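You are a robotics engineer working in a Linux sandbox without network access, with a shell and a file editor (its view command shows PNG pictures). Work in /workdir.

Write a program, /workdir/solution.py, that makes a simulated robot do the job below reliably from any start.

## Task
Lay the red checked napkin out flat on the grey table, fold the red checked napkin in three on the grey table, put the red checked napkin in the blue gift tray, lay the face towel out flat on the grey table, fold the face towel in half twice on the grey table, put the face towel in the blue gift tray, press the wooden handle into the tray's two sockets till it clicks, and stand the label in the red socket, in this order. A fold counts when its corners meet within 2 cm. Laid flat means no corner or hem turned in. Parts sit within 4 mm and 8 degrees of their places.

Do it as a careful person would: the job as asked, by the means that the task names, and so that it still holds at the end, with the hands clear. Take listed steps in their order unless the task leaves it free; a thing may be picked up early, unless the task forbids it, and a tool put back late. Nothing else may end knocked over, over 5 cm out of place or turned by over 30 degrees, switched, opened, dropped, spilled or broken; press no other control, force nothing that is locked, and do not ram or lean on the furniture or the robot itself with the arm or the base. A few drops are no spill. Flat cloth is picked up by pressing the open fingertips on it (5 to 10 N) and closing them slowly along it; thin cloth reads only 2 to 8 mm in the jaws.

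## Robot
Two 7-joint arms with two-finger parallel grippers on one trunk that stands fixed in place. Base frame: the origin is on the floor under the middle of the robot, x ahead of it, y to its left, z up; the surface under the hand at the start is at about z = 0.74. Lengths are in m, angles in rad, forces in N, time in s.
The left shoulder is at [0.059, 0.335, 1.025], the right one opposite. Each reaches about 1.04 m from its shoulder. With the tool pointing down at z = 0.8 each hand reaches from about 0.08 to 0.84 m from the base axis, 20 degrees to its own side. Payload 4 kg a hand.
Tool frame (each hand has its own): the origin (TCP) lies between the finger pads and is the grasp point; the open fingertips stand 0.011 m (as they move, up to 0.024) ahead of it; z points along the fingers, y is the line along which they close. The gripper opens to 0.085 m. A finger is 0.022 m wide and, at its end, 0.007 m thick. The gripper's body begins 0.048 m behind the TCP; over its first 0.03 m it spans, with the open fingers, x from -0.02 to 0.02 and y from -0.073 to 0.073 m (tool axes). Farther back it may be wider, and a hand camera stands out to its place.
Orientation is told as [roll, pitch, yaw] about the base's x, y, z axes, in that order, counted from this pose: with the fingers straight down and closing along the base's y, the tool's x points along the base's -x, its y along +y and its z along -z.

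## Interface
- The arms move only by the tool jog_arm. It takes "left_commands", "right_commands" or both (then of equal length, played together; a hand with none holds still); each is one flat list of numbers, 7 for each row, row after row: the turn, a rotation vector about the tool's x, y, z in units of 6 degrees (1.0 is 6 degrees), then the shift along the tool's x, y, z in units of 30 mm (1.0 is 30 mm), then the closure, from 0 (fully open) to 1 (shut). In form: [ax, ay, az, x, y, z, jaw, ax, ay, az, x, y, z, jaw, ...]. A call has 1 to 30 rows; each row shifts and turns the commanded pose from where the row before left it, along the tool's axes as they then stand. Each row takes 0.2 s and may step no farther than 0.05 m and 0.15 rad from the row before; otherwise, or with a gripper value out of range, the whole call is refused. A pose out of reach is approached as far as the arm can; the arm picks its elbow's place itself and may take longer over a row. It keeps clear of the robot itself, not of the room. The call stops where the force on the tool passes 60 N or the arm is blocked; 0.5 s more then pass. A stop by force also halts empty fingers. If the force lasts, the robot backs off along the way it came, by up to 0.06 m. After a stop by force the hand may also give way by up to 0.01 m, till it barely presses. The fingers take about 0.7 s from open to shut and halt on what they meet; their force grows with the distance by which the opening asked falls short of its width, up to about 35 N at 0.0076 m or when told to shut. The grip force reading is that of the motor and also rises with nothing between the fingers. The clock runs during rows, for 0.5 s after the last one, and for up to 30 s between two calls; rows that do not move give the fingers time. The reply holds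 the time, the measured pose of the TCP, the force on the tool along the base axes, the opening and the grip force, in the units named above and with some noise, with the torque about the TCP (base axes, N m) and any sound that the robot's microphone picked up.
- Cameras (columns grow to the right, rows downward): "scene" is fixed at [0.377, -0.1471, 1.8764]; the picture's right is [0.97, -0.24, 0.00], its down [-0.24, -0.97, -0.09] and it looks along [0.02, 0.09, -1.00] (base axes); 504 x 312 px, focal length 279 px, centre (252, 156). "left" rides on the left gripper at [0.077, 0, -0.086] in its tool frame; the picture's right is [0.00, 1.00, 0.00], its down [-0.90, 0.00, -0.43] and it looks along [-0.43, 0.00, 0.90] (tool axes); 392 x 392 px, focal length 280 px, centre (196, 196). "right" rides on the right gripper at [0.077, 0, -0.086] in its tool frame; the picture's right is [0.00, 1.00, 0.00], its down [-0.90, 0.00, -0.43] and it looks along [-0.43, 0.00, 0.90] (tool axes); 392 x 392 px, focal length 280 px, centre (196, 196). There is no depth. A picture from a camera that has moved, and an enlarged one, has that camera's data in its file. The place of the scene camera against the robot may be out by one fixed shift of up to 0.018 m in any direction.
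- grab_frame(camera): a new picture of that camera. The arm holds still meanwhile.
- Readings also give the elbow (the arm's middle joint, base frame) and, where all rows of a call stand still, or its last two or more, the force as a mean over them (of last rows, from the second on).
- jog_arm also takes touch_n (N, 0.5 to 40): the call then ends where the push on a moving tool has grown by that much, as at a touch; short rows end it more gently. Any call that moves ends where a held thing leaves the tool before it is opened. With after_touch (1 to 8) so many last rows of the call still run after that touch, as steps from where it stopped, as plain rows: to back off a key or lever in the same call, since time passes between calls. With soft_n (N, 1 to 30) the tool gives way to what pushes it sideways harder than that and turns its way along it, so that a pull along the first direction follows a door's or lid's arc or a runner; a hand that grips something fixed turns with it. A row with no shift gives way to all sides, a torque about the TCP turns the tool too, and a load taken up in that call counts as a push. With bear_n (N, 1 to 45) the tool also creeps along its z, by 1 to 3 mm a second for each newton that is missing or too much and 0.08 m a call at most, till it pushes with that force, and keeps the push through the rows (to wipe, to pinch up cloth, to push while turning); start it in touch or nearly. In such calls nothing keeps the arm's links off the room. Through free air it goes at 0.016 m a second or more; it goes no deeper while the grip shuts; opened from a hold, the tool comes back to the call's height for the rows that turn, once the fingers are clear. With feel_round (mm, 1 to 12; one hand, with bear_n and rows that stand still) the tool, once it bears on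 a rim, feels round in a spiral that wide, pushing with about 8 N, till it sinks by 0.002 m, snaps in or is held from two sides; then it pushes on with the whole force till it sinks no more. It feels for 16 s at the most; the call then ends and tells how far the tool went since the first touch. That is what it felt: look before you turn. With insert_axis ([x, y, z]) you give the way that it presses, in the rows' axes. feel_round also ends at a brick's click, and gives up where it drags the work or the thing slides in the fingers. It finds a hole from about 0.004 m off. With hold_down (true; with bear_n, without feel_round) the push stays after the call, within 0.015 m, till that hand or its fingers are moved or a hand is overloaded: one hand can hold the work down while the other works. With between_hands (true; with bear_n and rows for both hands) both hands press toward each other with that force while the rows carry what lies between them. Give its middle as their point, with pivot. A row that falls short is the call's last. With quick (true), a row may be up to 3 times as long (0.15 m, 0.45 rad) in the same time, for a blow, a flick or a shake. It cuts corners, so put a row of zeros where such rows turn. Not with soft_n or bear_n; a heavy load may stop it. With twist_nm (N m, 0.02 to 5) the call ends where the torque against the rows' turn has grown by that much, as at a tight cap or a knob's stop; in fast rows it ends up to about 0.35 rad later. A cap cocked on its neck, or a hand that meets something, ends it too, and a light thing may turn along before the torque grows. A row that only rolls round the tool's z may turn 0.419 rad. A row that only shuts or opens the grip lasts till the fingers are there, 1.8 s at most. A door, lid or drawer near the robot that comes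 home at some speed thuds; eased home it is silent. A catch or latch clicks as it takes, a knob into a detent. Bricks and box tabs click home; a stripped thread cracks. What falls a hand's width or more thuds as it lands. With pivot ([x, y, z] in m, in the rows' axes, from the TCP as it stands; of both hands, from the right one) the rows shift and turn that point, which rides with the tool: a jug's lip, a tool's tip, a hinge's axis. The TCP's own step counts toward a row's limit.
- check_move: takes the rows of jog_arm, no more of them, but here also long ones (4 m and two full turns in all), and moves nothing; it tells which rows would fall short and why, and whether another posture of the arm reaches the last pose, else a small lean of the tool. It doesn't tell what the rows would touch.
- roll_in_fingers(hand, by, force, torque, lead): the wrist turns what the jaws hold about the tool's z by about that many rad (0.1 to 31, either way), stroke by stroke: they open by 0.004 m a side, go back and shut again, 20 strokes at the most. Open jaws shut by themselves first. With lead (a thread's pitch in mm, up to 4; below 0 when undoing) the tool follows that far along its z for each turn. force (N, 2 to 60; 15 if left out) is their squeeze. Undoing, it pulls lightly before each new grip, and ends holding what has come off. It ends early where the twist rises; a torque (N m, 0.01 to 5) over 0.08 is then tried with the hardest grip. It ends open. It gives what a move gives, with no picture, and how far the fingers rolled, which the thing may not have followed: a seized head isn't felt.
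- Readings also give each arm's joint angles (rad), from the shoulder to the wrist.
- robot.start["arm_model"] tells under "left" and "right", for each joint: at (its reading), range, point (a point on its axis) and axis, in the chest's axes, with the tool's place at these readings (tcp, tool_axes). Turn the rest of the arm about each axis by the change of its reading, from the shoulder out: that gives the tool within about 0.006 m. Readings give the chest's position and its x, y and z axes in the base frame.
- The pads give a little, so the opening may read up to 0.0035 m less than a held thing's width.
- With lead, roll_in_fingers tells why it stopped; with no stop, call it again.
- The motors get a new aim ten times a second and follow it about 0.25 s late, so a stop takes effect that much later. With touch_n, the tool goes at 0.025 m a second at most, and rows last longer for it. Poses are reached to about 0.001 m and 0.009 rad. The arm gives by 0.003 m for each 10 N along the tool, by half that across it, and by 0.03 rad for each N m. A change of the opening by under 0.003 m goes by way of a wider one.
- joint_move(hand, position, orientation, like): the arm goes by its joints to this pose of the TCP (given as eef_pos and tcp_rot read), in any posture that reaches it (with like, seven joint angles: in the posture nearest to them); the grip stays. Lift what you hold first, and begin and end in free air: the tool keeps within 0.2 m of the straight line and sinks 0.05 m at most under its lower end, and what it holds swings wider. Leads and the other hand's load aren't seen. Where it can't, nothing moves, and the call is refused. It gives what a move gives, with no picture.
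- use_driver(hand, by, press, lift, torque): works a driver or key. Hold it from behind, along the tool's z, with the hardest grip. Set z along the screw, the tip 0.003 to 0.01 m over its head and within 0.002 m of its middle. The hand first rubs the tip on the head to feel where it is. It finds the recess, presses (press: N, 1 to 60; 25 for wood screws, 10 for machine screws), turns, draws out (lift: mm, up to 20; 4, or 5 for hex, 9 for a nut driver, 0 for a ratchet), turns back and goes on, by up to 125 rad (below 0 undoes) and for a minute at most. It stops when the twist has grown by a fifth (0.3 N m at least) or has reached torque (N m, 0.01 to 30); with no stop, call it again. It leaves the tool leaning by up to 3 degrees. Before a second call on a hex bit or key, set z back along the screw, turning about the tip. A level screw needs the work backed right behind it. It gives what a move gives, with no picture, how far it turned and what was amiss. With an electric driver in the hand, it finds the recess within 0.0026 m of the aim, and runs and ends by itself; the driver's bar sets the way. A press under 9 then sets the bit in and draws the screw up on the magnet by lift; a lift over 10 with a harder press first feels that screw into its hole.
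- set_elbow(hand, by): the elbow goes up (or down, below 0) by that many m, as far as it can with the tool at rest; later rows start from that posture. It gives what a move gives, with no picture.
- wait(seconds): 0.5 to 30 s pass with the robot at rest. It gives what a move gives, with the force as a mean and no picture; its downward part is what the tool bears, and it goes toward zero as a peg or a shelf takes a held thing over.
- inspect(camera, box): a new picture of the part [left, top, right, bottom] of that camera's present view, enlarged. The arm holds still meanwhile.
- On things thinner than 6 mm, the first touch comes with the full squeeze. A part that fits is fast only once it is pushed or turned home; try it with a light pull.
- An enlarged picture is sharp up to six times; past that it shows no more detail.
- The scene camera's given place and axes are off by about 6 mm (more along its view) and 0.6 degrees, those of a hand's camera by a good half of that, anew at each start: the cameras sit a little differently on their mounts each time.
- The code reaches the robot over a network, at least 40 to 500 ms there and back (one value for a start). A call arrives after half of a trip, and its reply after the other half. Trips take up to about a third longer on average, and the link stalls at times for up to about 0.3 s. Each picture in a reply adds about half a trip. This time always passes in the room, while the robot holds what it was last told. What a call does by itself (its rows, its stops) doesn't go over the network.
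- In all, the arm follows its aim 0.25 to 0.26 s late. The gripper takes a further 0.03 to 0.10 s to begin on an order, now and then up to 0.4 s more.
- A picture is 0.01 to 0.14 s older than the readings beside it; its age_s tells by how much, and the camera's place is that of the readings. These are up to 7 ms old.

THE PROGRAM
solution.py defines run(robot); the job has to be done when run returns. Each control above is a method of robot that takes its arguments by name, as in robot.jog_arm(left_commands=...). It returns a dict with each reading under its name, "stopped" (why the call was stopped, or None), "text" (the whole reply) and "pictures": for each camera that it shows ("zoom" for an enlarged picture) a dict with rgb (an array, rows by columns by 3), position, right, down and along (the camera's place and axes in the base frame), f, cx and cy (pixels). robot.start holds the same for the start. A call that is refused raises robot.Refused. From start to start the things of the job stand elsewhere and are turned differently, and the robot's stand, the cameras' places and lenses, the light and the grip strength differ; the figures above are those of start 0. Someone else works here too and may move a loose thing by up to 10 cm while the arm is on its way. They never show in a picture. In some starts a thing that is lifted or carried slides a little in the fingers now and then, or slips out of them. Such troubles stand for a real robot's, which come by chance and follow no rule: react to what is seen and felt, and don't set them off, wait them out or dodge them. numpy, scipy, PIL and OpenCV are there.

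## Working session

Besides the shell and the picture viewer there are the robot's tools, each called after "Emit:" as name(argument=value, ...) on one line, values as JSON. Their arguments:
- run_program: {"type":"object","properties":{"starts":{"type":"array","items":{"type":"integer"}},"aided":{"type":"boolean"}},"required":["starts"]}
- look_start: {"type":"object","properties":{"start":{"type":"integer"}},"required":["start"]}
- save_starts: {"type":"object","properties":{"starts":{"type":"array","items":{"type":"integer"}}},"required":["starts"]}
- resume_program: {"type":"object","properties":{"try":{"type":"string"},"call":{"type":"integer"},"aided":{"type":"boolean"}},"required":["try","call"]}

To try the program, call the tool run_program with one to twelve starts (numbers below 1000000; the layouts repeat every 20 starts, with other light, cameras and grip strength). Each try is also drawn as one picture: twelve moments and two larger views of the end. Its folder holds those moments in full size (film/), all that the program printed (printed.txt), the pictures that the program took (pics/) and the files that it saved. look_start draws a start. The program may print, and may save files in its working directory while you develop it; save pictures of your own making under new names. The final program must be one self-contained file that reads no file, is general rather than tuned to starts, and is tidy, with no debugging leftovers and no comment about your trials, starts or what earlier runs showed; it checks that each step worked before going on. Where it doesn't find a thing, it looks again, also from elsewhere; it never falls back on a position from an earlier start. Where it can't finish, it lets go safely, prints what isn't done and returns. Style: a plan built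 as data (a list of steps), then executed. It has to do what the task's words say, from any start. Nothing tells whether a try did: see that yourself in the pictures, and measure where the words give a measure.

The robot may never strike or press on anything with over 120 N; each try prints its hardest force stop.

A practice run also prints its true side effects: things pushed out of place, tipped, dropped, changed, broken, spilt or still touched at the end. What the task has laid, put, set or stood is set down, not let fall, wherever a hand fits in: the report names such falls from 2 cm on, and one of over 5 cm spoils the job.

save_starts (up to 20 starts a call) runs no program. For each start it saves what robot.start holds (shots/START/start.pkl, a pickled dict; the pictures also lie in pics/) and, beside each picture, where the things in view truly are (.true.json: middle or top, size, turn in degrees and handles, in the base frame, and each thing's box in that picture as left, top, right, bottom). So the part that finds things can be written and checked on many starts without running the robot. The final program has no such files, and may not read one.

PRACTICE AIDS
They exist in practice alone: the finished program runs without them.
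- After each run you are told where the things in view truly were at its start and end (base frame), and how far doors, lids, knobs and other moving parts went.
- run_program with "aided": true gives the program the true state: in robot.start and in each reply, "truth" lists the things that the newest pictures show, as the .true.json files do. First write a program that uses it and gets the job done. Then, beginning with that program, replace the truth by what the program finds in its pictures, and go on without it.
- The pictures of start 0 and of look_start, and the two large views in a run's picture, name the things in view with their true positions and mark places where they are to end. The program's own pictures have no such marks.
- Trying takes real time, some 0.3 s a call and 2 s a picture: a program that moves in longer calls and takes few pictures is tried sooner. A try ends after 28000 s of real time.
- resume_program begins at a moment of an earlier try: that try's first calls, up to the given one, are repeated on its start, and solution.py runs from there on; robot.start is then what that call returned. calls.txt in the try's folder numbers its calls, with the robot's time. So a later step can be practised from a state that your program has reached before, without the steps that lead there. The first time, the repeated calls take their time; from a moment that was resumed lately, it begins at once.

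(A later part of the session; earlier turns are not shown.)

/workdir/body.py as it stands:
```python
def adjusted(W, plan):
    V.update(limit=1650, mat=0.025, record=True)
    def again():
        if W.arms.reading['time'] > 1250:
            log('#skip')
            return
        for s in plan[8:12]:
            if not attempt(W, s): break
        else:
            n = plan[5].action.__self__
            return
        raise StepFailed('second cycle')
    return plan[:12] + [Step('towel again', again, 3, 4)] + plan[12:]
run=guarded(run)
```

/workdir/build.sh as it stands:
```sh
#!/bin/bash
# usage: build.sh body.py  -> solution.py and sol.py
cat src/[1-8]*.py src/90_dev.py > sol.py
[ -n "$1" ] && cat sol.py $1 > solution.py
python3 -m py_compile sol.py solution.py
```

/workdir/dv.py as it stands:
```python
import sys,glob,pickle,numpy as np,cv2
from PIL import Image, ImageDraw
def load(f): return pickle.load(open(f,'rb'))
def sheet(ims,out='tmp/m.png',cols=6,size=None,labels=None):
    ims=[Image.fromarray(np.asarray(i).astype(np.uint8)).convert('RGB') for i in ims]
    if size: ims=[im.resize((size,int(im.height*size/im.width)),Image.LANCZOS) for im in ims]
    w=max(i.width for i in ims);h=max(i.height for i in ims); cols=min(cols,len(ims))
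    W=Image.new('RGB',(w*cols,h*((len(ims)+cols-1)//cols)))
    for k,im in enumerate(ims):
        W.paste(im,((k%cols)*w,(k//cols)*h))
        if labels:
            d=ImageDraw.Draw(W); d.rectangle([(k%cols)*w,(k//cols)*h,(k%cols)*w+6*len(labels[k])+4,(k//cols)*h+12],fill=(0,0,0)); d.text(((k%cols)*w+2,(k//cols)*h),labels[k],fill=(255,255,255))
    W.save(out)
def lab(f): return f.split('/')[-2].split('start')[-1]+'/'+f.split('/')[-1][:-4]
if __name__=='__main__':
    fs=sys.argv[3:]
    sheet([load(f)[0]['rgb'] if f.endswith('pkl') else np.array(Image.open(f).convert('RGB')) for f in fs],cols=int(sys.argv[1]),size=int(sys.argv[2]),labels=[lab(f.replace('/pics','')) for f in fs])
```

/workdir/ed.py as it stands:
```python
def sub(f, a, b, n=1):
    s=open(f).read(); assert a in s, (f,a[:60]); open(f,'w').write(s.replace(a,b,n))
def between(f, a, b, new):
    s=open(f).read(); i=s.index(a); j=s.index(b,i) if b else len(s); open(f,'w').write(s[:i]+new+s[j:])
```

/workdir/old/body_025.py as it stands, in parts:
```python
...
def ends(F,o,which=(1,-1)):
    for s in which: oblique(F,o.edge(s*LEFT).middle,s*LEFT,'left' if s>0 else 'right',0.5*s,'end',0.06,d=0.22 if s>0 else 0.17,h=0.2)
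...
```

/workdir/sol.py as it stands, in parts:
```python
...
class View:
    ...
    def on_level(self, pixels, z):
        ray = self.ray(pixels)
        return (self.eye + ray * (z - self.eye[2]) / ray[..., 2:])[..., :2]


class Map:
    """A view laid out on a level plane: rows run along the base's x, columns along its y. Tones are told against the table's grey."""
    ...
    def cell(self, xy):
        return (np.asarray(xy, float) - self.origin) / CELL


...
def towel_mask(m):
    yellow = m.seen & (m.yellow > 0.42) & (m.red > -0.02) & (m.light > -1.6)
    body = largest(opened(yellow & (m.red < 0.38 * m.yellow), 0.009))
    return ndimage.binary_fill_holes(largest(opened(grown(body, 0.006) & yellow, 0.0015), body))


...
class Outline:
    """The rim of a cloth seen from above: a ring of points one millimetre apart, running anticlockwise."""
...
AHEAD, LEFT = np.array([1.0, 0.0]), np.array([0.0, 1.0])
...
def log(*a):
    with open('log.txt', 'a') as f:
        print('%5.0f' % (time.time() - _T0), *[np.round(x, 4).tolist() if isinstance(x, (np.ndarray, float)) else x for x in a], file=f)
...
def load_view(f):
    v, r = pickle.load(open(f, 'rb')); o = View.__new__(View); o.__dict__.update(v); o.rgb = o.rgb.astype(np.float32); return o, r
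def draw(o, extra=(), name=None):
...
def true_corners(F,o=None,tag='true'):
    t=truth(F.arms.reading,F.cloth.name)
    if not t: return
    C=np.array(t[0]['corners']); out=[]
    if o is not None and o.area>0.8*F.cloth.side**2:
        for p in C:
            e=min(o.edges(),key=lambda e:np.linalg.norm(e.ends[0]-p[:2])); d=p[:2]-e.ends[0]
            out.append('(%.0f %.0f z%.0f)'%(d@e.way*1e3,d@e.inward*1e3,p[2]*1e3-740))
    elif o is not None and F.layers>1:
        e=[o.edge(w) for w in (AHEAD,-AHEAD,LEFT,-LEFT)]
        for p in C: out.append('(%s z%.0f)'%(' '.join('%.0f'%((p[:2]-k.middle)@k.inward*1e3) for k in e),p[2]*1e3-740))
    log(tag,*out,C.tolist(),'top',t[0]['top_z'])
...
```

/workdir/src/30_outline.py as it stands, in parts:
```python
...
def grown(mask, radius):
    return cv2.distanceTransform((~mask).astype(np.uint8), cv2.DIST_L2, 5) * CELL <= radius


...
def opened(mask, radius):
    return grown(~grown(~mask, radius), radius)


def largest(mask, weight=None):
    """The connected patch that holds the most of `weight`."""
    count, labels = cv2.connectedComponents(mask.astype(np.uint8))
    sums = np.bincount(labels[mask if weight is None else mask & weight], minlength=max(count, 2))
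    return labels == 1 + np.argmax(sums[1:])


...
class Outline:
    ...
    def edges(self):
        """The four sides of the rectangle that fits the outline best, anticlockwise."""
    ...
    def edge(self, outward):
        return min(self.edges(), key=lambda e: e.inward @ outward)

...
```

View /workdir/tmp/m.png

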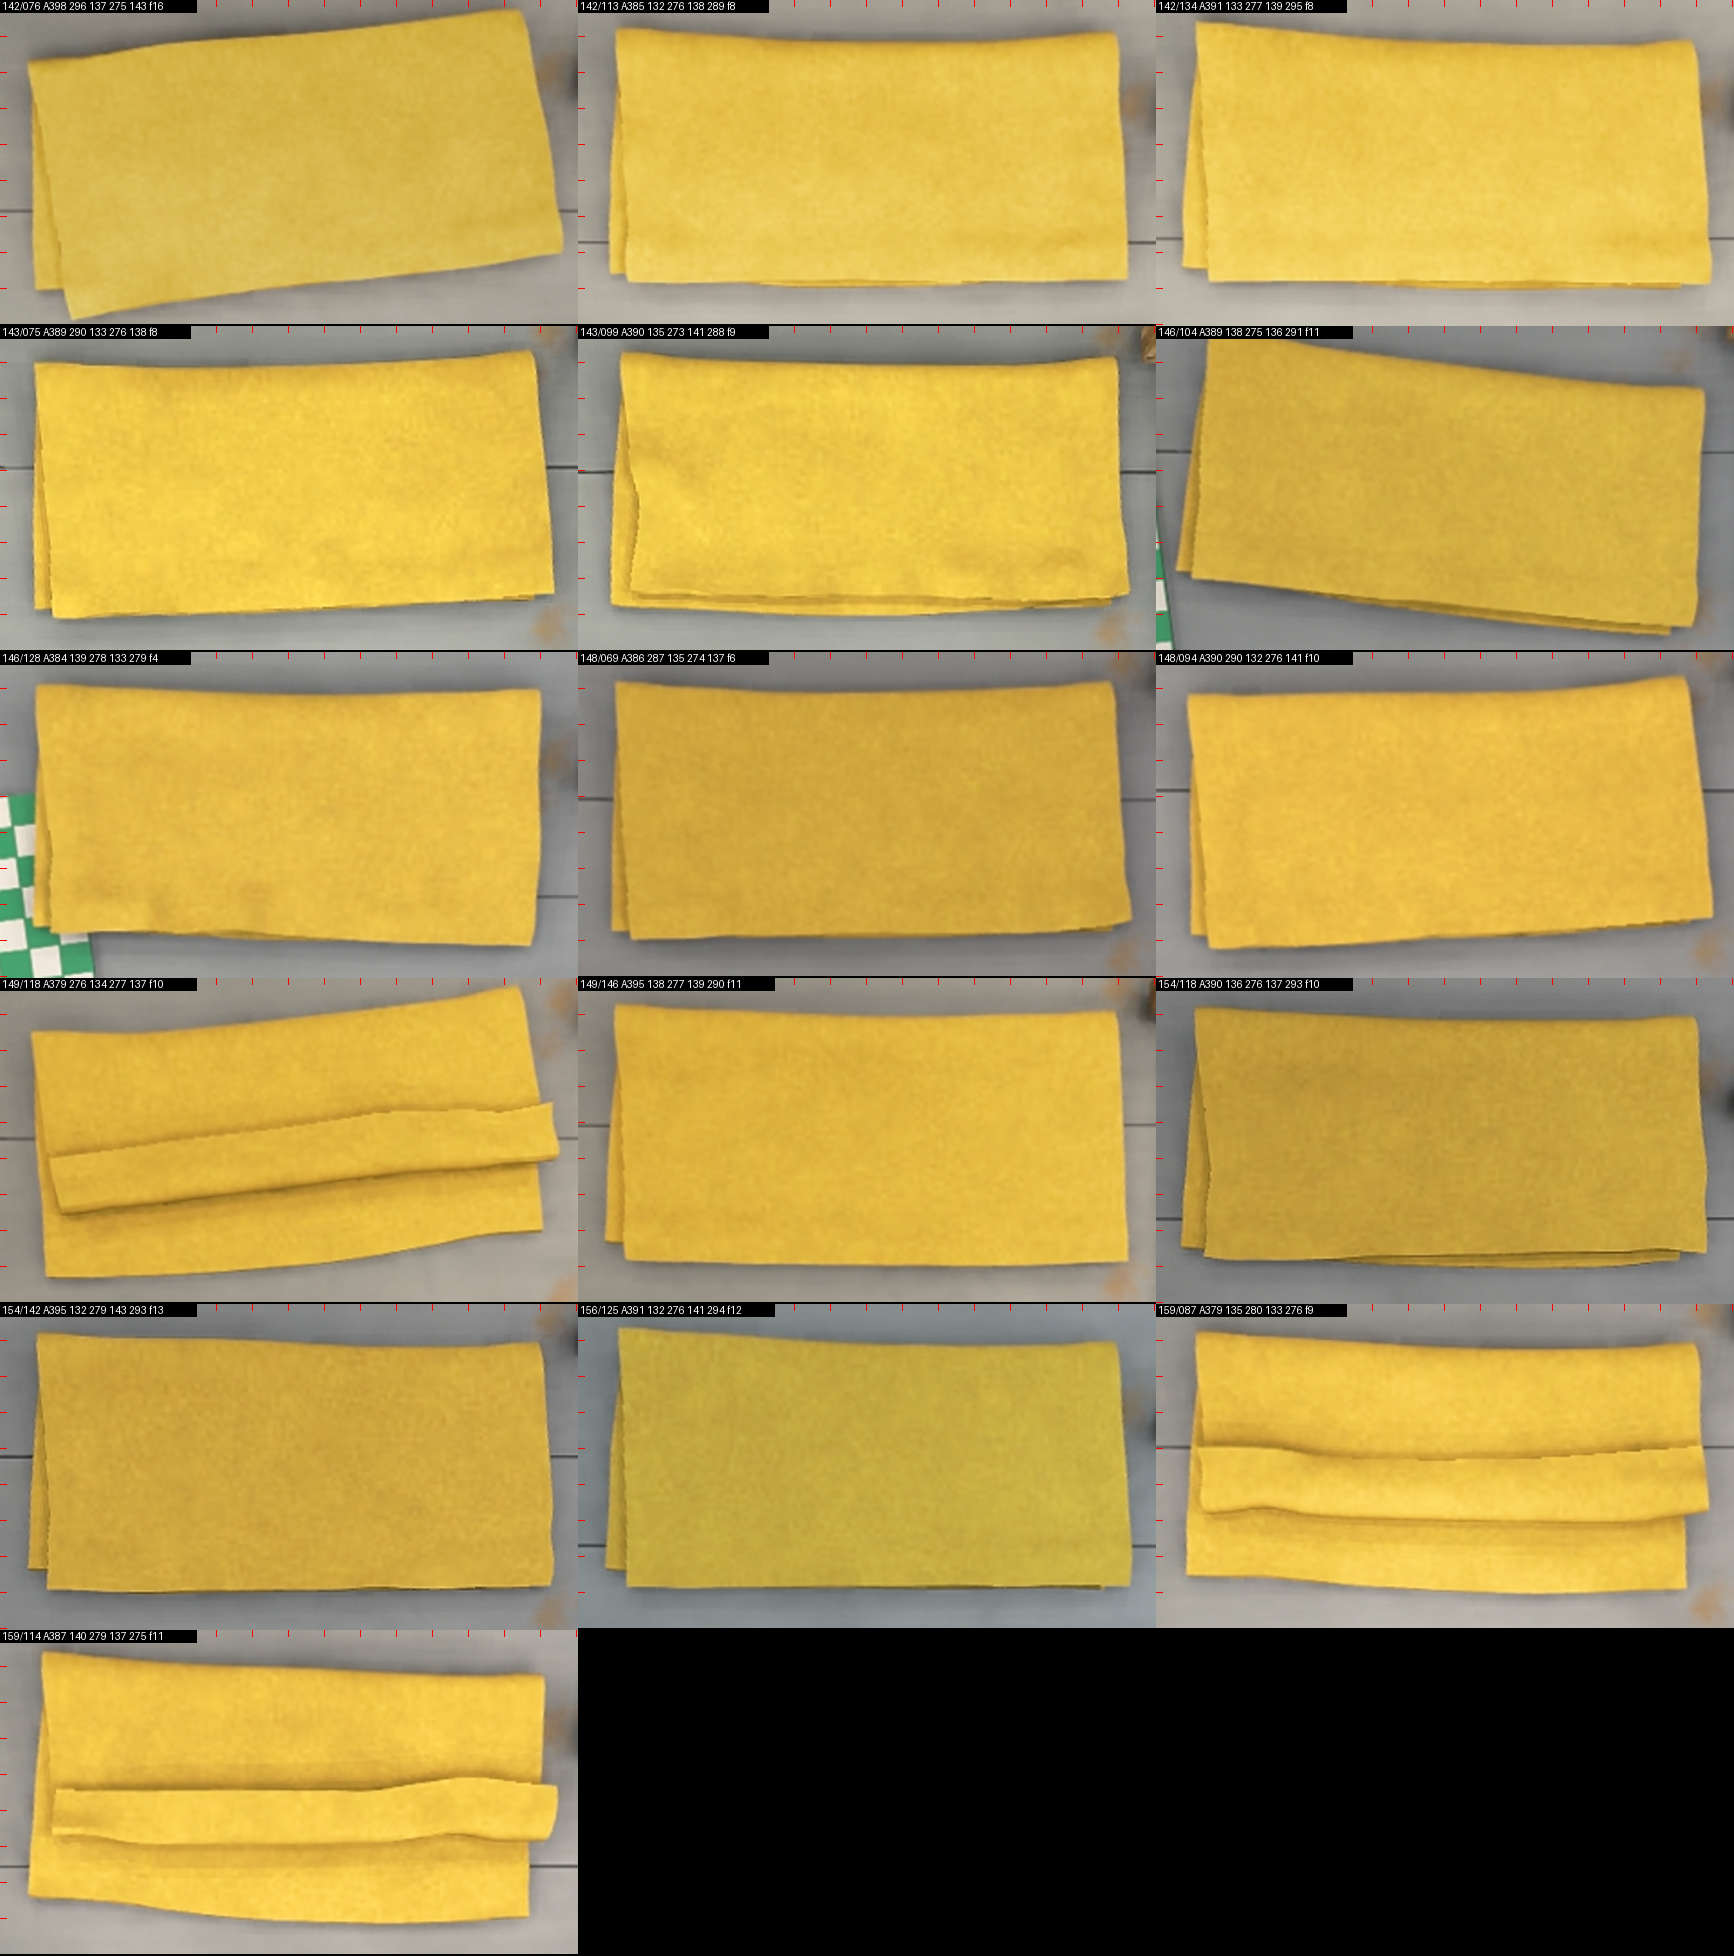

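```bash
cd /workdir; cat src/30_outline.py; python3 - <<'E'
import glob,re
for d in sorted(glob.glob('/workdir/runs/030_start*')):
    L=open(d+'/log.txt').read().split('\n'); step=''; row=[]
    for l in L:
        if '#step' in l:
            if row: print(d[-3:],*row)
            step=l; row=[]
        if step.endswith('in half'):
            w=l.split()
            if len(w)>2 and w[1]=='pinch': row.append('P'+w[-1])
            if len(w)>2 and w[1] in('lifted','down'): row.append(w[1][0]+w[2][0]+str(round(float(re.search(r'open (\S+)',l).group(1))*1e4)))
            if '#top' in l: row.append('v'+w[-1])
E
```

```text
# ------------------------------------------------------------ cloth outlines

Bite = namedtuple("Bite", "at inward")        # a point of the rim, and the way into the cloth
FLAT_WITHIN = 0.0085                          # how far the rim of a flat cloth may stray from a square


def grown(mask, radius):
    return cv2.distanceTransform((~mask).astype(np.uint8), cv2.DIST_L2, 5) * CELL <= radius


def closed(mask, radius):
    return ~grown(~grown(mask, radius), radius)


def opened(mask, radius):
    return grown(~grown(~mask, radius), radius)


def largest(mask, weight=None):
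    """The connected patch that holds the most of `weight`."""
    count, labels = cv2.connectedComponents(mask.astype(np.uint8))
    sums = np.bincount(labels[mask if weight is None else mask & weight], minlength=max(count, 2))
    return labels == 1 + np.argmax(sums[1:])


def mat_colours(m):
    green = (m.red < -0.07) & (m.yellow > 0.04)
    blue = (m.red < -0.12) & (m.yellow < -0.15)
    return opened(green & m.seen, 0.002), opened(blue & m.seen, 0.002)


def brighter_than_table(m, away):
    """How much lighter each cell is than the bare table round about it; `away` are the cells that may be table."""
    bare = (away & m.seen & (np.abs(m.red) < 0.04) & (np.abs(m.yellow) < 0.04)).astype(np.float32)
    return m.light - cv2.blur(m.light * bare, (61, 61)) / (cv2.blur(bare, (61, 61)) + 1e-4)


def napkin_mask(m):
    red = opened(m.seen & (m.red > 0.16) & (m.yellow < np.minimum(0.26, m.red * 0.8)) & (m.yellow > -0.1) & (m.light > -1.6), 0.0015)
    body = largest(closed(red, 0.009))
    green, blue = mat_colours(m)
    bright = np.clip(brighter_than_table(m, ~grown(body, 0.008)), 0, 0.3)
    cream = (m.red + m.yellow + 0.4 * bright > 0.105) & (m.yellow < m.red + 0.4 * bright - 0.01) & (m.yellow < 0.26)
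    cream &= grown(body, 0.017) & ~grown(green | blue, 0.012) & m.seen & (m.yellow > 0)
    cloth = ndimage.binary_fill_holes(largest(opened(closed(body | cream, 0.002), 0.002), body))
    return largest(cloth & grown(opened(cloth, 0.0055) | body, 0.002), body)


def towel_mask(m):
    yellow = m.seen & (m.yellow > 0.42) & (m.red > -0.02) & (m.light > -1.6)
    body = largest(opened(yellow & (m.red < 0.38 * m.yellow), 0.009))
    return ndimage.binary_fill_holes(largest(opened(grown(body, 0.006) & yellow, 0.0015), body))


class Corner:
    """A point of an outline, with the straight stretches that leave it."""

    def __init__(self, ring, index):
        self.ways, self.runs = [], []
        middles = []
        for step in (1, -1):
            side = np.roll(ring, -index, axis=0)[::step] if step > 0 else np.roll(ring[::-1], index + 1, axis=0)
            run = straight_run(side[:len(ring) // 2])
            near = side[4:max(min(run, 40), 14)]
            way = np.linalg.svd(near - near.mean(0))[2][0]
            self.ways.append(way * np.sign(way @ (near[-1] - side[0])))
            self.runs.append(side[:run + 1].copy())
            middles.append(near.mean(0))
        self.angle = float(np.arccos(np.clip(self.ways[0] @ self.ways[1], -1, 1)))
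        self.inward = unit(left_of(self.ways[0]) - left_of(self.ways[1]) + self.ways[0] + self.ways[1])
        self.at = ring[index]
        along = np.linalg.lstsq(np.column_stack([self.ways[0], -self.ways[1]]), middles[1] - middles[0], rcond=None)[0]
        crossing = middles[0] + along[0] * self.ways[0]
        self.blunt = float(np.linalg.norm(crossing - self.at))
        if self.blunt < 0.006:
            self.at = crossing
        self.lengths = [float(np.linalg.norm(run[-1] - self.at)) for run in self.runs]
        self.squareness = float(np.exp(-((self.angle - QUARTER) / 0.33) ** 2 - (self.blunt / 0.009) ** 2)
                                * min(1.0, min(self.lengths) / 0.04))


def straight_run(points):
    """How many of these points follow the first one in a nearly straight line."""
    best = 10
    for end in range(12, len(points), 2):
        chord = points[end] - points[0]
        off = np.abs((points[:end] - points[0]) @ left_of(unit(chord))).max()
        if off < 0.003 + 0.028 * np.linalg.norm(chord):
            best = end
        elif off > 0.016:
            break
    reach = (points[:best + 1] - points[0]) @ unit(points[max(best - 12, 6)] - points[0])
    bends = np.diff(reach[::3]) < 0.0018
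    late = np.flatnonzero(bends[-5:])
    return best if not len(late) or best < 20 else 3 * (len(bends) - 5 + late[0])


class Outline:
    """The rim of a cloth seen from above: a ring of points one millimetre apart, running anticlockwise."""

    def __init__(self, m, mask):
        self.map, self.mask = m, mask
        self.area = mask.sum() * CELL ** 2
        contour = max(cv2.findContours(mask.astype(np.uint8), cv2.RETR_EXTERNAL, cv2.CHAIN_APPROX_NONE)[0], key=len)
        ring = ndimage.gaussian_filter1d(m.place(contour[:, 0, ::-1]), 1.2, axis=0, mode="wrap")
        if np.sum(ring[:, 0] * np.roll(ring[:, 1], -1) - ring[:, 1] * np.roll(ring[:, 0], -1)) < 0:
            ring = ring[::-1]
        loop = np.vstack([ring, ring[:1]])
        arc = np.r_[0, np.cumsum(np.linalg.norm(np.diff(loop, axis=0), axis=1))]
        self.ring = np.column_stack([np.interp(np.arange(0, arc[-1], 0.001), arc, c) for c in loop.T])
        self.middle = m.place(np.argwhere(mask).mean(0))
        self.whole = not (grown(mask, 0.004) & ~m.seen).any() and not (mask[[0, -1]].any() or mask[:, [0, -1]].any())
        turn = (self.turning(9) + self.turning(20)) / 2
        peaks = np.flatnonzero((turn == ndimage.maximum_filter1d(turn, 31, mode="wrap")) & (turn > 0.6))
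        self.corners = [Corner(self.ring, i) for i in peaks]

    def along_checks(self, start, way, length, inward):
        """From 0 to 1: how well the check pattern beside this stretch of the rim runs along with it."""
        along, across = np.meshgrid(np.arange(0.004, length - 0.003, 0.001), np.arange(0.003, 0.024, 0.001))
        cells = self.map.cell(start + along[..., None] * way + across[..., None] * inward)
        red = ndimage.gaussian_filter(ndimage.map_coordinates(self.map.red, np.moveaxis(cells, -1, 0), order=1), 0.5)
        slope = np.gradient(red, axis=1) + 1j * np.gradient(red, axis=0)
        fit = (np.abs(slope) ** 2 * np.cos(4 * np.angle(slope))).sum() / ((np.abs(slope) ** 2).sum() + 1e-9)
        return float(np.clip((fit - 0.08) / 0.25, 0.05, 1))

    def turning(self, span):
        back, on = self.ring - np.roll(self.ring, span, axis=0), np.roll(self.ring, -span, axis=0) - self.ring
        return np.arctan2(back[:, 0] * on[:, 1] - back[:, 1] * on[:, 0], (back * on).sum(1))

    def edges(self):
        """The four sides of the rectangle that fits the outline best, anticlockwise."""
        box = cv2.boxPoints(cv2.minAreaRect((self.ring * 1000).astype(np.float32))).astype(float) / 1000
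        if left_of(box[1] - box[0]) @ (box[2] - box[1]) < 0:
            box = box[::-1]
        lines = []
        for a, b in zip(box, np.roll(box, -1, axis=0)):
            way, length = unit(b - a), np.linalg.norm(b - a)
            along = np.linspace(0.12, 0.88, 40) * length
            beside = np.abs((self.ring - a) @ way - along[:, None]) < 0.0015
            depth = np.where(beside, (self.ring - a) @ left_of(way), 0.3).min(1)
            slope, offset = 0.0, np.median(depth)
            for reach in (0.012, 0.006, 0.003):
                fits = np.abs(depth - offset - slope * along) < reach
                if fits.sum() > 12:
                    slope = np.clip(np.polyfit(along[fits], depth[fits], 1)[0], -0.3, 0.3)
                    offset = np.mean(depth[fits] - slope * along[fits])
            lines.append((a + offset * left_of(way), unit(way + slope * left_of(way))))
        corners = [p + u * np.linalg.solve(np.column_stack([u, -v]), q - p)[0] for (p, u), (q, v) in zip(lines, lines[-1:] + lines)]
        return [Edge(a, b, self.ring) for a, b in zip(corners, corners[1:] + corners)]

    def edge(self, outward):
        return min(self.edges(), key=lambda e: e.inward @ outward)

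    def covers(self, points):
        return ndimage.map_coordinates(self.mask, self.map.cell(points).T, order=0).all()

    def tucks(self):
        """Where a corner or a stretch of hem is turned in: the place where it should lie, and the nearest point of the rim."""
        edges = self.edges()
        places = [e.ends[0] for e in edges] + [e.worst for e in edges if np.linalg.norm(e.worst - e.middle) < 0.35 * e.length]
        pairs = [(p, self.ring[np.linalg.norm(self.ring - p, axis=1).argmin()]) for p in places]
        return [(a, b) for a, b in pairs if FLAT_WITHIN <= np.linalg.norm(b - a) < 0.05 and (b - a) @ (self.middle - a) > 0]


class Edge:
    """A side of a cloth that lies as a rectangle; `fault` tells how far the rim strays from it."""

    def __init__(self, a, b, ring):
        self.ends, self.middle = (a, b), (a + b) / 2
        self.length, self.way = float(np.linalg.norm(b - a)), unit(b - a)
        self.inward = left_of(self.way)
        points = np.linspace(a, b, 60)
        misses = np.linalg.norm(points[:, None] - ring, axis=-1).min(1)
        self.fault, self.worst = float(misses.max()), points[misses.argmax()]

    def bites(self, insets):
        first, last = np.broadcast_to(insets, 2)
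        return [Bite(self.ends[0] + self.way * first, self.inward), Bite(self.ends[1] - self.way * last, self.inward)]
140 P0 ll40 lr34 dl40 dr34 v97
140 P0 ll39 lr34 dl39 dr34 v118
142 P0 ll40 lr44 dl46 dr44 v76
142 P0 ll46 lr40 dl46 dr40 v99
142 P0 ll35 lr36 dl35 dr36 v113
142 P0 ll40 lr39 dl40 dr39 v134
143 P0 ll43 lr39 dl43 dr39 v75
143 P0 ll32 lr60 dl32 dr60 v99
146 P0 ll33 lr34 dl37 dr34 v96
146 P0 ll39 lr39 dl46 dr39 v104
146 P0 ll46 lr0 P1 lr45 dl46 dr45 v128
148 P0 ll38 lr38 dl38 dr38 v69
148 P0 ll40 lr34 dl40 dr34 v94
149 P0 ll41 lr31 dl41 dr31 v118
149 P0 ll37 lr8 dl37 dr8 v138
149 P0 ll42 lr41 dl42 dr41 v146
153 P0 ll49 lr41 dl49 dr41 v90
153 P0 ll39 lr46 dl39 dr46 v125
154 P0 ll37 lr38 dl37 dr38 v118
154 P0 ll40 lr41 dl40 dr41 v142
156 P0 ll40 lr39 dl40 dr39 v125
159 P0 ll37 lr6
159 P0 ll34 lr27 dl34 dr27 v87
159 P0 ll42 lr47 dl42 dr47 v114
```

```bash
cd /workdir; cat > t31.py <<'E'
# interior edges of folded towels
import pickle,numpy as np,sys,re,glob
from sol import *
from dv import sheet
def views(runs):
    for run in runs:
      for d in sorted(glob.glob(f'runs/{run}_start*')):
        k=d.split('start')[1]; L=open(d+'/log.txt').read().split('\n'); step=''
        for i,l in enumerate(L):
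            if '#step' in l: step=l
            if '#top' in l and ('(2, ' in L[i-1]):
                parts=(2,2) if '(2, 2)' in L[i-1] else (2,1); tray='tray' in step and 'towel' in step and parts==(2,2)
                v,r=load_view(f'{d}/v{int(l.split()[-1]):03d}.pkl')
                z=0.74+0.004*parts[0]*parts[1]
                c=v.on_level(np.array(v.rgb.shape[:2])/2,z)
                if c[1]<-0.33: z+=0.011
                m=Map(v,z,(c[0]-0.2,c[0]+0.2),(c[1]-0.2,c[1]+0.2)); o=Outline(m,towel_mask(m))
                yield f'{run}/{k}/{l.split()[-1]}',parts,z>0.76,o
def steps(o):
    light=np.log(o.map.rgb[...,:2].sum(-1)+8)
    g=ndimage.gaussian_gradient_magnitude
    fine=ndimage.gaussian_filter(light,0.8)-ndimage.gaussian_filter(light,2.5)
    return np.abs(fine), g(light,0.9)
if __name__=='__main__':
    C=list(views(sys.argv[2:])); ims=[];labs=[]
    for name,parts,tray,o in C:
        if (parts==(2,1))!=(sys.argv[1]=='H'): continue
        f,g=steps(o); depth=cv2.distanceTransform(o.mask.astype(np.uint8),cv2.DIST_L2,5)
        r=np.argwhere(o.mask); a,b=r.min(0)-4,r.max(0)+4; s=np.s_[max(a[0],0):b[0],max(a[1],0):b[1]]
        im=np.dstack([np.clip(f/0.03,0,1)*255*(depth>2)]*3); im[(np.abs(depth-20)<0.6)]=(255,0,0)
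        im=im[s][::-1,::-1].astype(np.uint8); c=np.zeros((170,310 if parts==(2,1) else 170,3),np.uint8); im=im[:170,:c.shape[1]]; c[:im.shape[0],:im.shape[1]]=im
        ims.append(c); labs.append(name+' %.0f'%(1e3*np.sort(f[depth>22])[-25]))
    sheet(ims,cols=6 if sys.argv[1]=='H' else 10,labels=labs)
E
python3 t31.py H 029 030; cp tmp/m.png tmp/m1.png;  python3 t31.py S 030; cp tmp/m.png tmp/m2.png
```

```text
(no output)
```

View /workdir/tmp/m1.png

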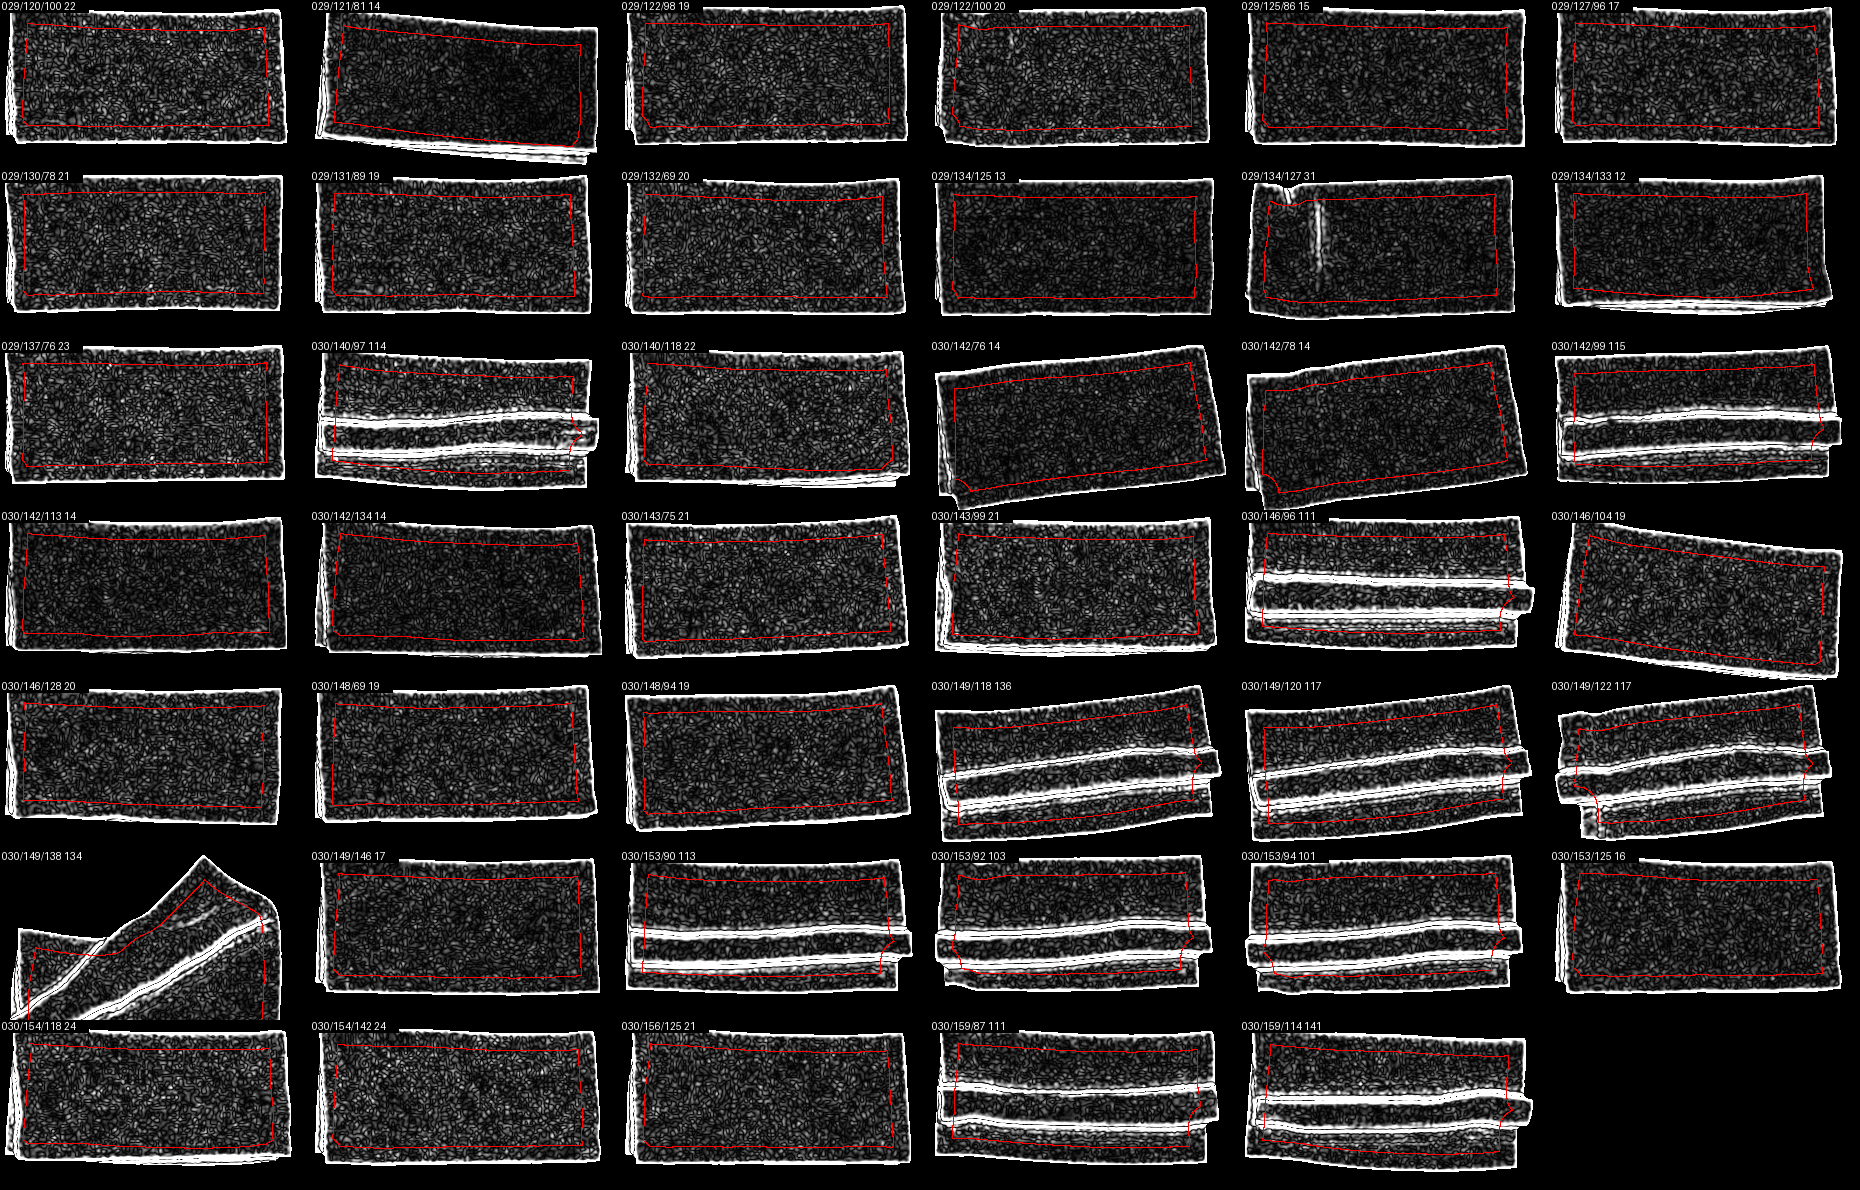

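View /workdir/tmp/m2.png

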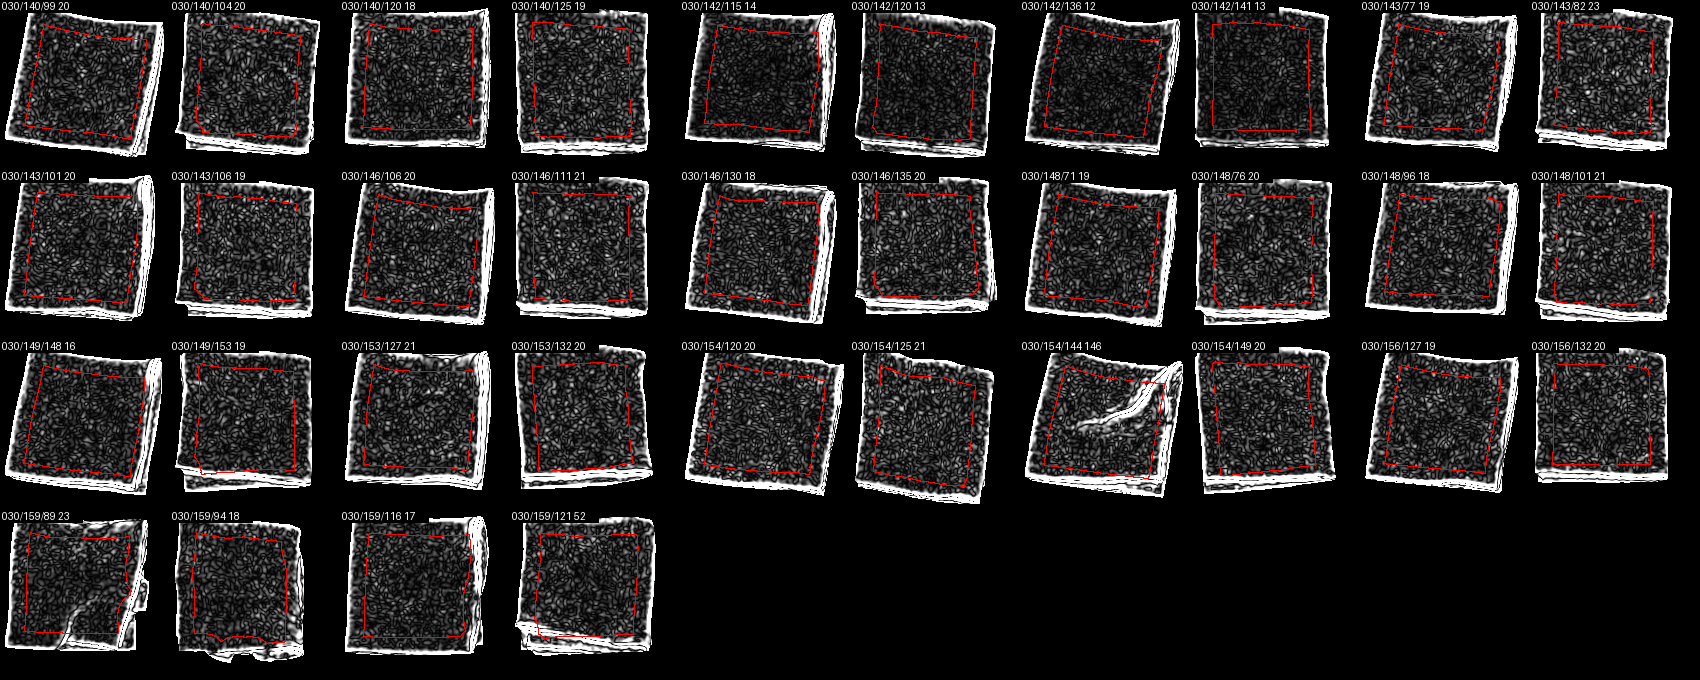

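```bash
cd /workdir; python3 - <<'E'
from ed import *
sub('src/30_outline.py','''    def tucks(self):''','''    def top_face(self):
        """The rim of the top layer of a plain cloth, found by the sharp lines that edges draw."""
        light = np.log(self.map.rgb[..., :2].sum(-1) + 8)
        lines = np.abs(ndimage.gaussian_filter(light, 0.8) - ndimage.gaussian_filter(light, 2.5)) > 0.04
        return Outline(self.map, ndimage.binary_fill_holes(grown(largest(opened(self.mask & ~grown(lines, 0.001), 0.004)), 0.004)))

    def tucks(self):''')
E
./build.sh body.py; cat > t32.py <<'E'
from t31 import *
ims=[];labs=[]
for name,parts,tray,o in views(sys.argv[2:]):
    if (parts==(2,1))!=(sys.argv[1]=='H'): continue
    f=o.top_face(); im=np.clip(o.map.rgb,0,255).astype(np.uint8).copy()
    w=(-AHEAD,LEFT) if tray else (-LEFT,-AHEAD)
    def corner(o): 
        return max((e.ends[0] for e in o.edges()),key=lambda p:p@(w[0]+w[1]))
    a,b=corner(o),corner(f); d=(a-b)*1e3
    for p in f.ring[::3]: im[tuple(np.round(o.map.cell(p)).astype(int))]=(255,0,0)
    for p,c in((a,(0,0,255)),(b,(255,0,0))): cv2.circle(im,tuple(int(v) for v in o.map.cell(p)[::-1]),2,c,-1)
    r=np.argwhere(o.mask); lo,hi=r.min(0)-12,r.max(0)+8; im=im[max(lo[0],0):hi[0],max(lo[1],0):hi[1]][::-1,::-1]
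    c=np.zeros((185,320 if parts==(2,1) else 185,3),np.uint8); im=im[:185,:c.shape[1]]; c[:im.shape[0],:im.shape[1]]=im
    ims.append(c); labs.append(name+' %.0f %.0f'%(d@w[0],d@w[1]))
    side=lambda o:[ (o.edge(x).length-0.1385)*1e3 for x in w]
    print(name,'tray ' if tray else 'table','short %.0f %.0f'%(d@w[0],d@w[1]),'outer len',np.round(side(o)),'face len',np.round(side(f)),'fault %.0f %.0f'%(max(e.fault for e in o.edges())*1e3,max(e.fault for e in f.edges())*1e3))
sheet(ims,cols=6 if sys.argv[1]=='H' else 9,labels=labs)
E
python3 t32.py S 029 030
```

```text
029/120/102 table short 10 6 outer len [-2.  2.] face len [-8. -9.] fault 5 6
029/120/107 tray  short 16 3 outer len [ 0. -1.] face len [ -1. -21.] fault 7 9
029/121/83 table short 9 2 outer len [-2.  1.] face len [-6. -7.] fault 8 8
029/121/88 tray  short 27 6 outer len [14.  9.] face len [ -4. -20.] fault 20 9
029/122/102 table short 11 25 outer len [5. 7.] face len [-24.  -6.] fault 9 13
029/122/107 tray  short 24 13 outer len [ 4. 19.] face len [-8. -3.] fault 12 10
029/125/88 table short 13 16 outer len [5. 2.] face len [ -8. -14.] fault 6 5
029/125/93 tray  short 15 1 outer len [-2.  6.] face len [ -3. -11.] fault 6 6
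029/127/98 table short 11 9 outer len [6. 2.] face len [ -8. -10.] fault 7 6
029/127/103 tray  short 33 4 outer len [5. 6.] face len [  3. -29.] fault 13 10
029/130/80 table short 10 12 outer len [2. 2.] face len [-10. -10.] fault 5 10
029/130/85 tray  short 19 1 outer len [10.  5.] face len [  1. -15.] fault 11 5
029/131/91 table short 1 10 outer len [5. 0.] face len [-6. -3.] fault 4 7
029/131/96 tray  short 8 4 outer len [ 1. -5.] face len [ -3. -11.] fault 6 8
029/132/71 table short -3 8 outer len [ 3. -1.] face len [-4.  1.] fault 4 11
029/132/76 tray  short 15 1 outer len [-3.  4.] face len [ -2. -10.] fault 6 9
029/134/135 table short 17 1 outer len [-4.  1.] face len [ -3. -15.] fault 4 8
029/134/140 tray  short 20 1 outer len [6. 5.] face len [ -0. -15.] fault 14 7
029/137/78 table short 9 13 outer len [2. 3.] face len [-11.  -8.] fault 5 11
029/137/83 tray  short 17 4 outer len [ 3. -8.] face len [ -5. -26.] fault 16 10
030/140/99 table short 11 5 outer len [-3.  8.] face len [-7. -5.] fault 5 6
030/140/104 tray  short 13 2 outer len [ 0. 11.] face len [-4. -2.] fault 10 6
030/140/120 table short 2 5 outer len [-2.  9.] face len [-8.  5.] fault 5 6
030/140/125 tray  short 12 0 outer len [-5. 16.] face len [-6.  8.] fault 6 9
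030/142/115 table short 2 5 outer len [-2.  8.] face len [-9.  4.] fault 6 6
030/142/120 tray  short 9 1 outer len [-3. 11.] face len [-4.  1.] fault 7 8
030/142/136 table short -1 -1 outer len [-6.  0.] face len [-5.  0.] fault 8 12
030/142/141 tray  short -4 -0 outer len [-3.  8.] face len [-3. 12.] fault 5 11
030/143/77 table short 2 5 outer len [-4.  0.] face len [-14.  -3.] fault 5 6
030/143/82 tray  short 11 1 outer len [-4.  5.] face len [ -6. -10.] fault 6 6
030/143/101 table short 5 9 outer len [8. 5.] face len [-4. -2.] fault 8 9
030/143/106 tray  short 11 2 outer len [1. 7.] face len [-2. -8.] fault 12 6
030/146/106 table short 4 6 outer len [-4.  8.] face len [-10.   1.] fault 6 7
030/146/111 tray  short 13 -0 outer len [-5.  7.] face len [-6. -8.] fault 6 6
030/146/130 table short 11 4 outer len [4. 6.] face len [-1. -7.] fault 9 5
030/146/135 tray  short 12 1 outer len [7. 5.] face len [ -0. -11.] fault 12 8
030/148/71 table short 3 5 outer len [-2.  4.] face len [-9. -0.] fault 4 6
030/148/76 tray  short 14 1 outer len [-2. 16.] face len [-3.  5.] fault 9 7
030/148/96 table short 8 2 outer len [-3.  6.] face len [-5. -3.] fault 5 7
030/148/101 tray  short 18 2 outer len [-3. 11.] face len [ -4. -10.] fault 6 7
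030/149/148 table short 9 11 outer len [-3.  9.] face len [-12.  -2.] fault 6 13
030/149/153 tray  short 25 1 outer len [ 1. 12.] face len [  4. -15.] fault 10 8
030/153/127 table short 7 11 outer len [-2.  6.] face len [-14.  -3.] fault 6 9
030/153/132 tray  short 16 1 outer len [-7.  9.] face len [-8. -5.] fault 5 9
030/154/120 table short -0 5 outer len [-5.  6.] face len [-10.   4.] fault 5 6
030/154/125 tray  short 4 1 outer len [-7.  6.] face len [-8.  1.] fault 6 8
030/154/144 table short 8 20 outer len [-8.  8.] face len [-29.  -3.] fault 7 9
030/154/149 tray  short 16 -0 outer len [-5. 17.] face len [-3.  0.] fault 6 7
030/156/127 table short -3 8 outer len [-8.  1.] face len [-17.   3.] fault 7 7
030/156/132 tray  short 10 -1 outer len [-2.  2.] face len [-1. -8.] fault 6 9
030/159/89 table short 16 7 outer len [-5. -7.] face len [-10. -24.] fault 7 9
030/159/94 tray  short -0 0 outer len [-7.  2.] face len [-8.  4.] fault 9 19
030/159/116 table short -7 2 outer len [ 1. -1.] face len [-3.  6.] fault 7 18
030/159/121 tray  short 30 4 outer len [2. 5.] face len [ -3. -23.] fault 11 9
```

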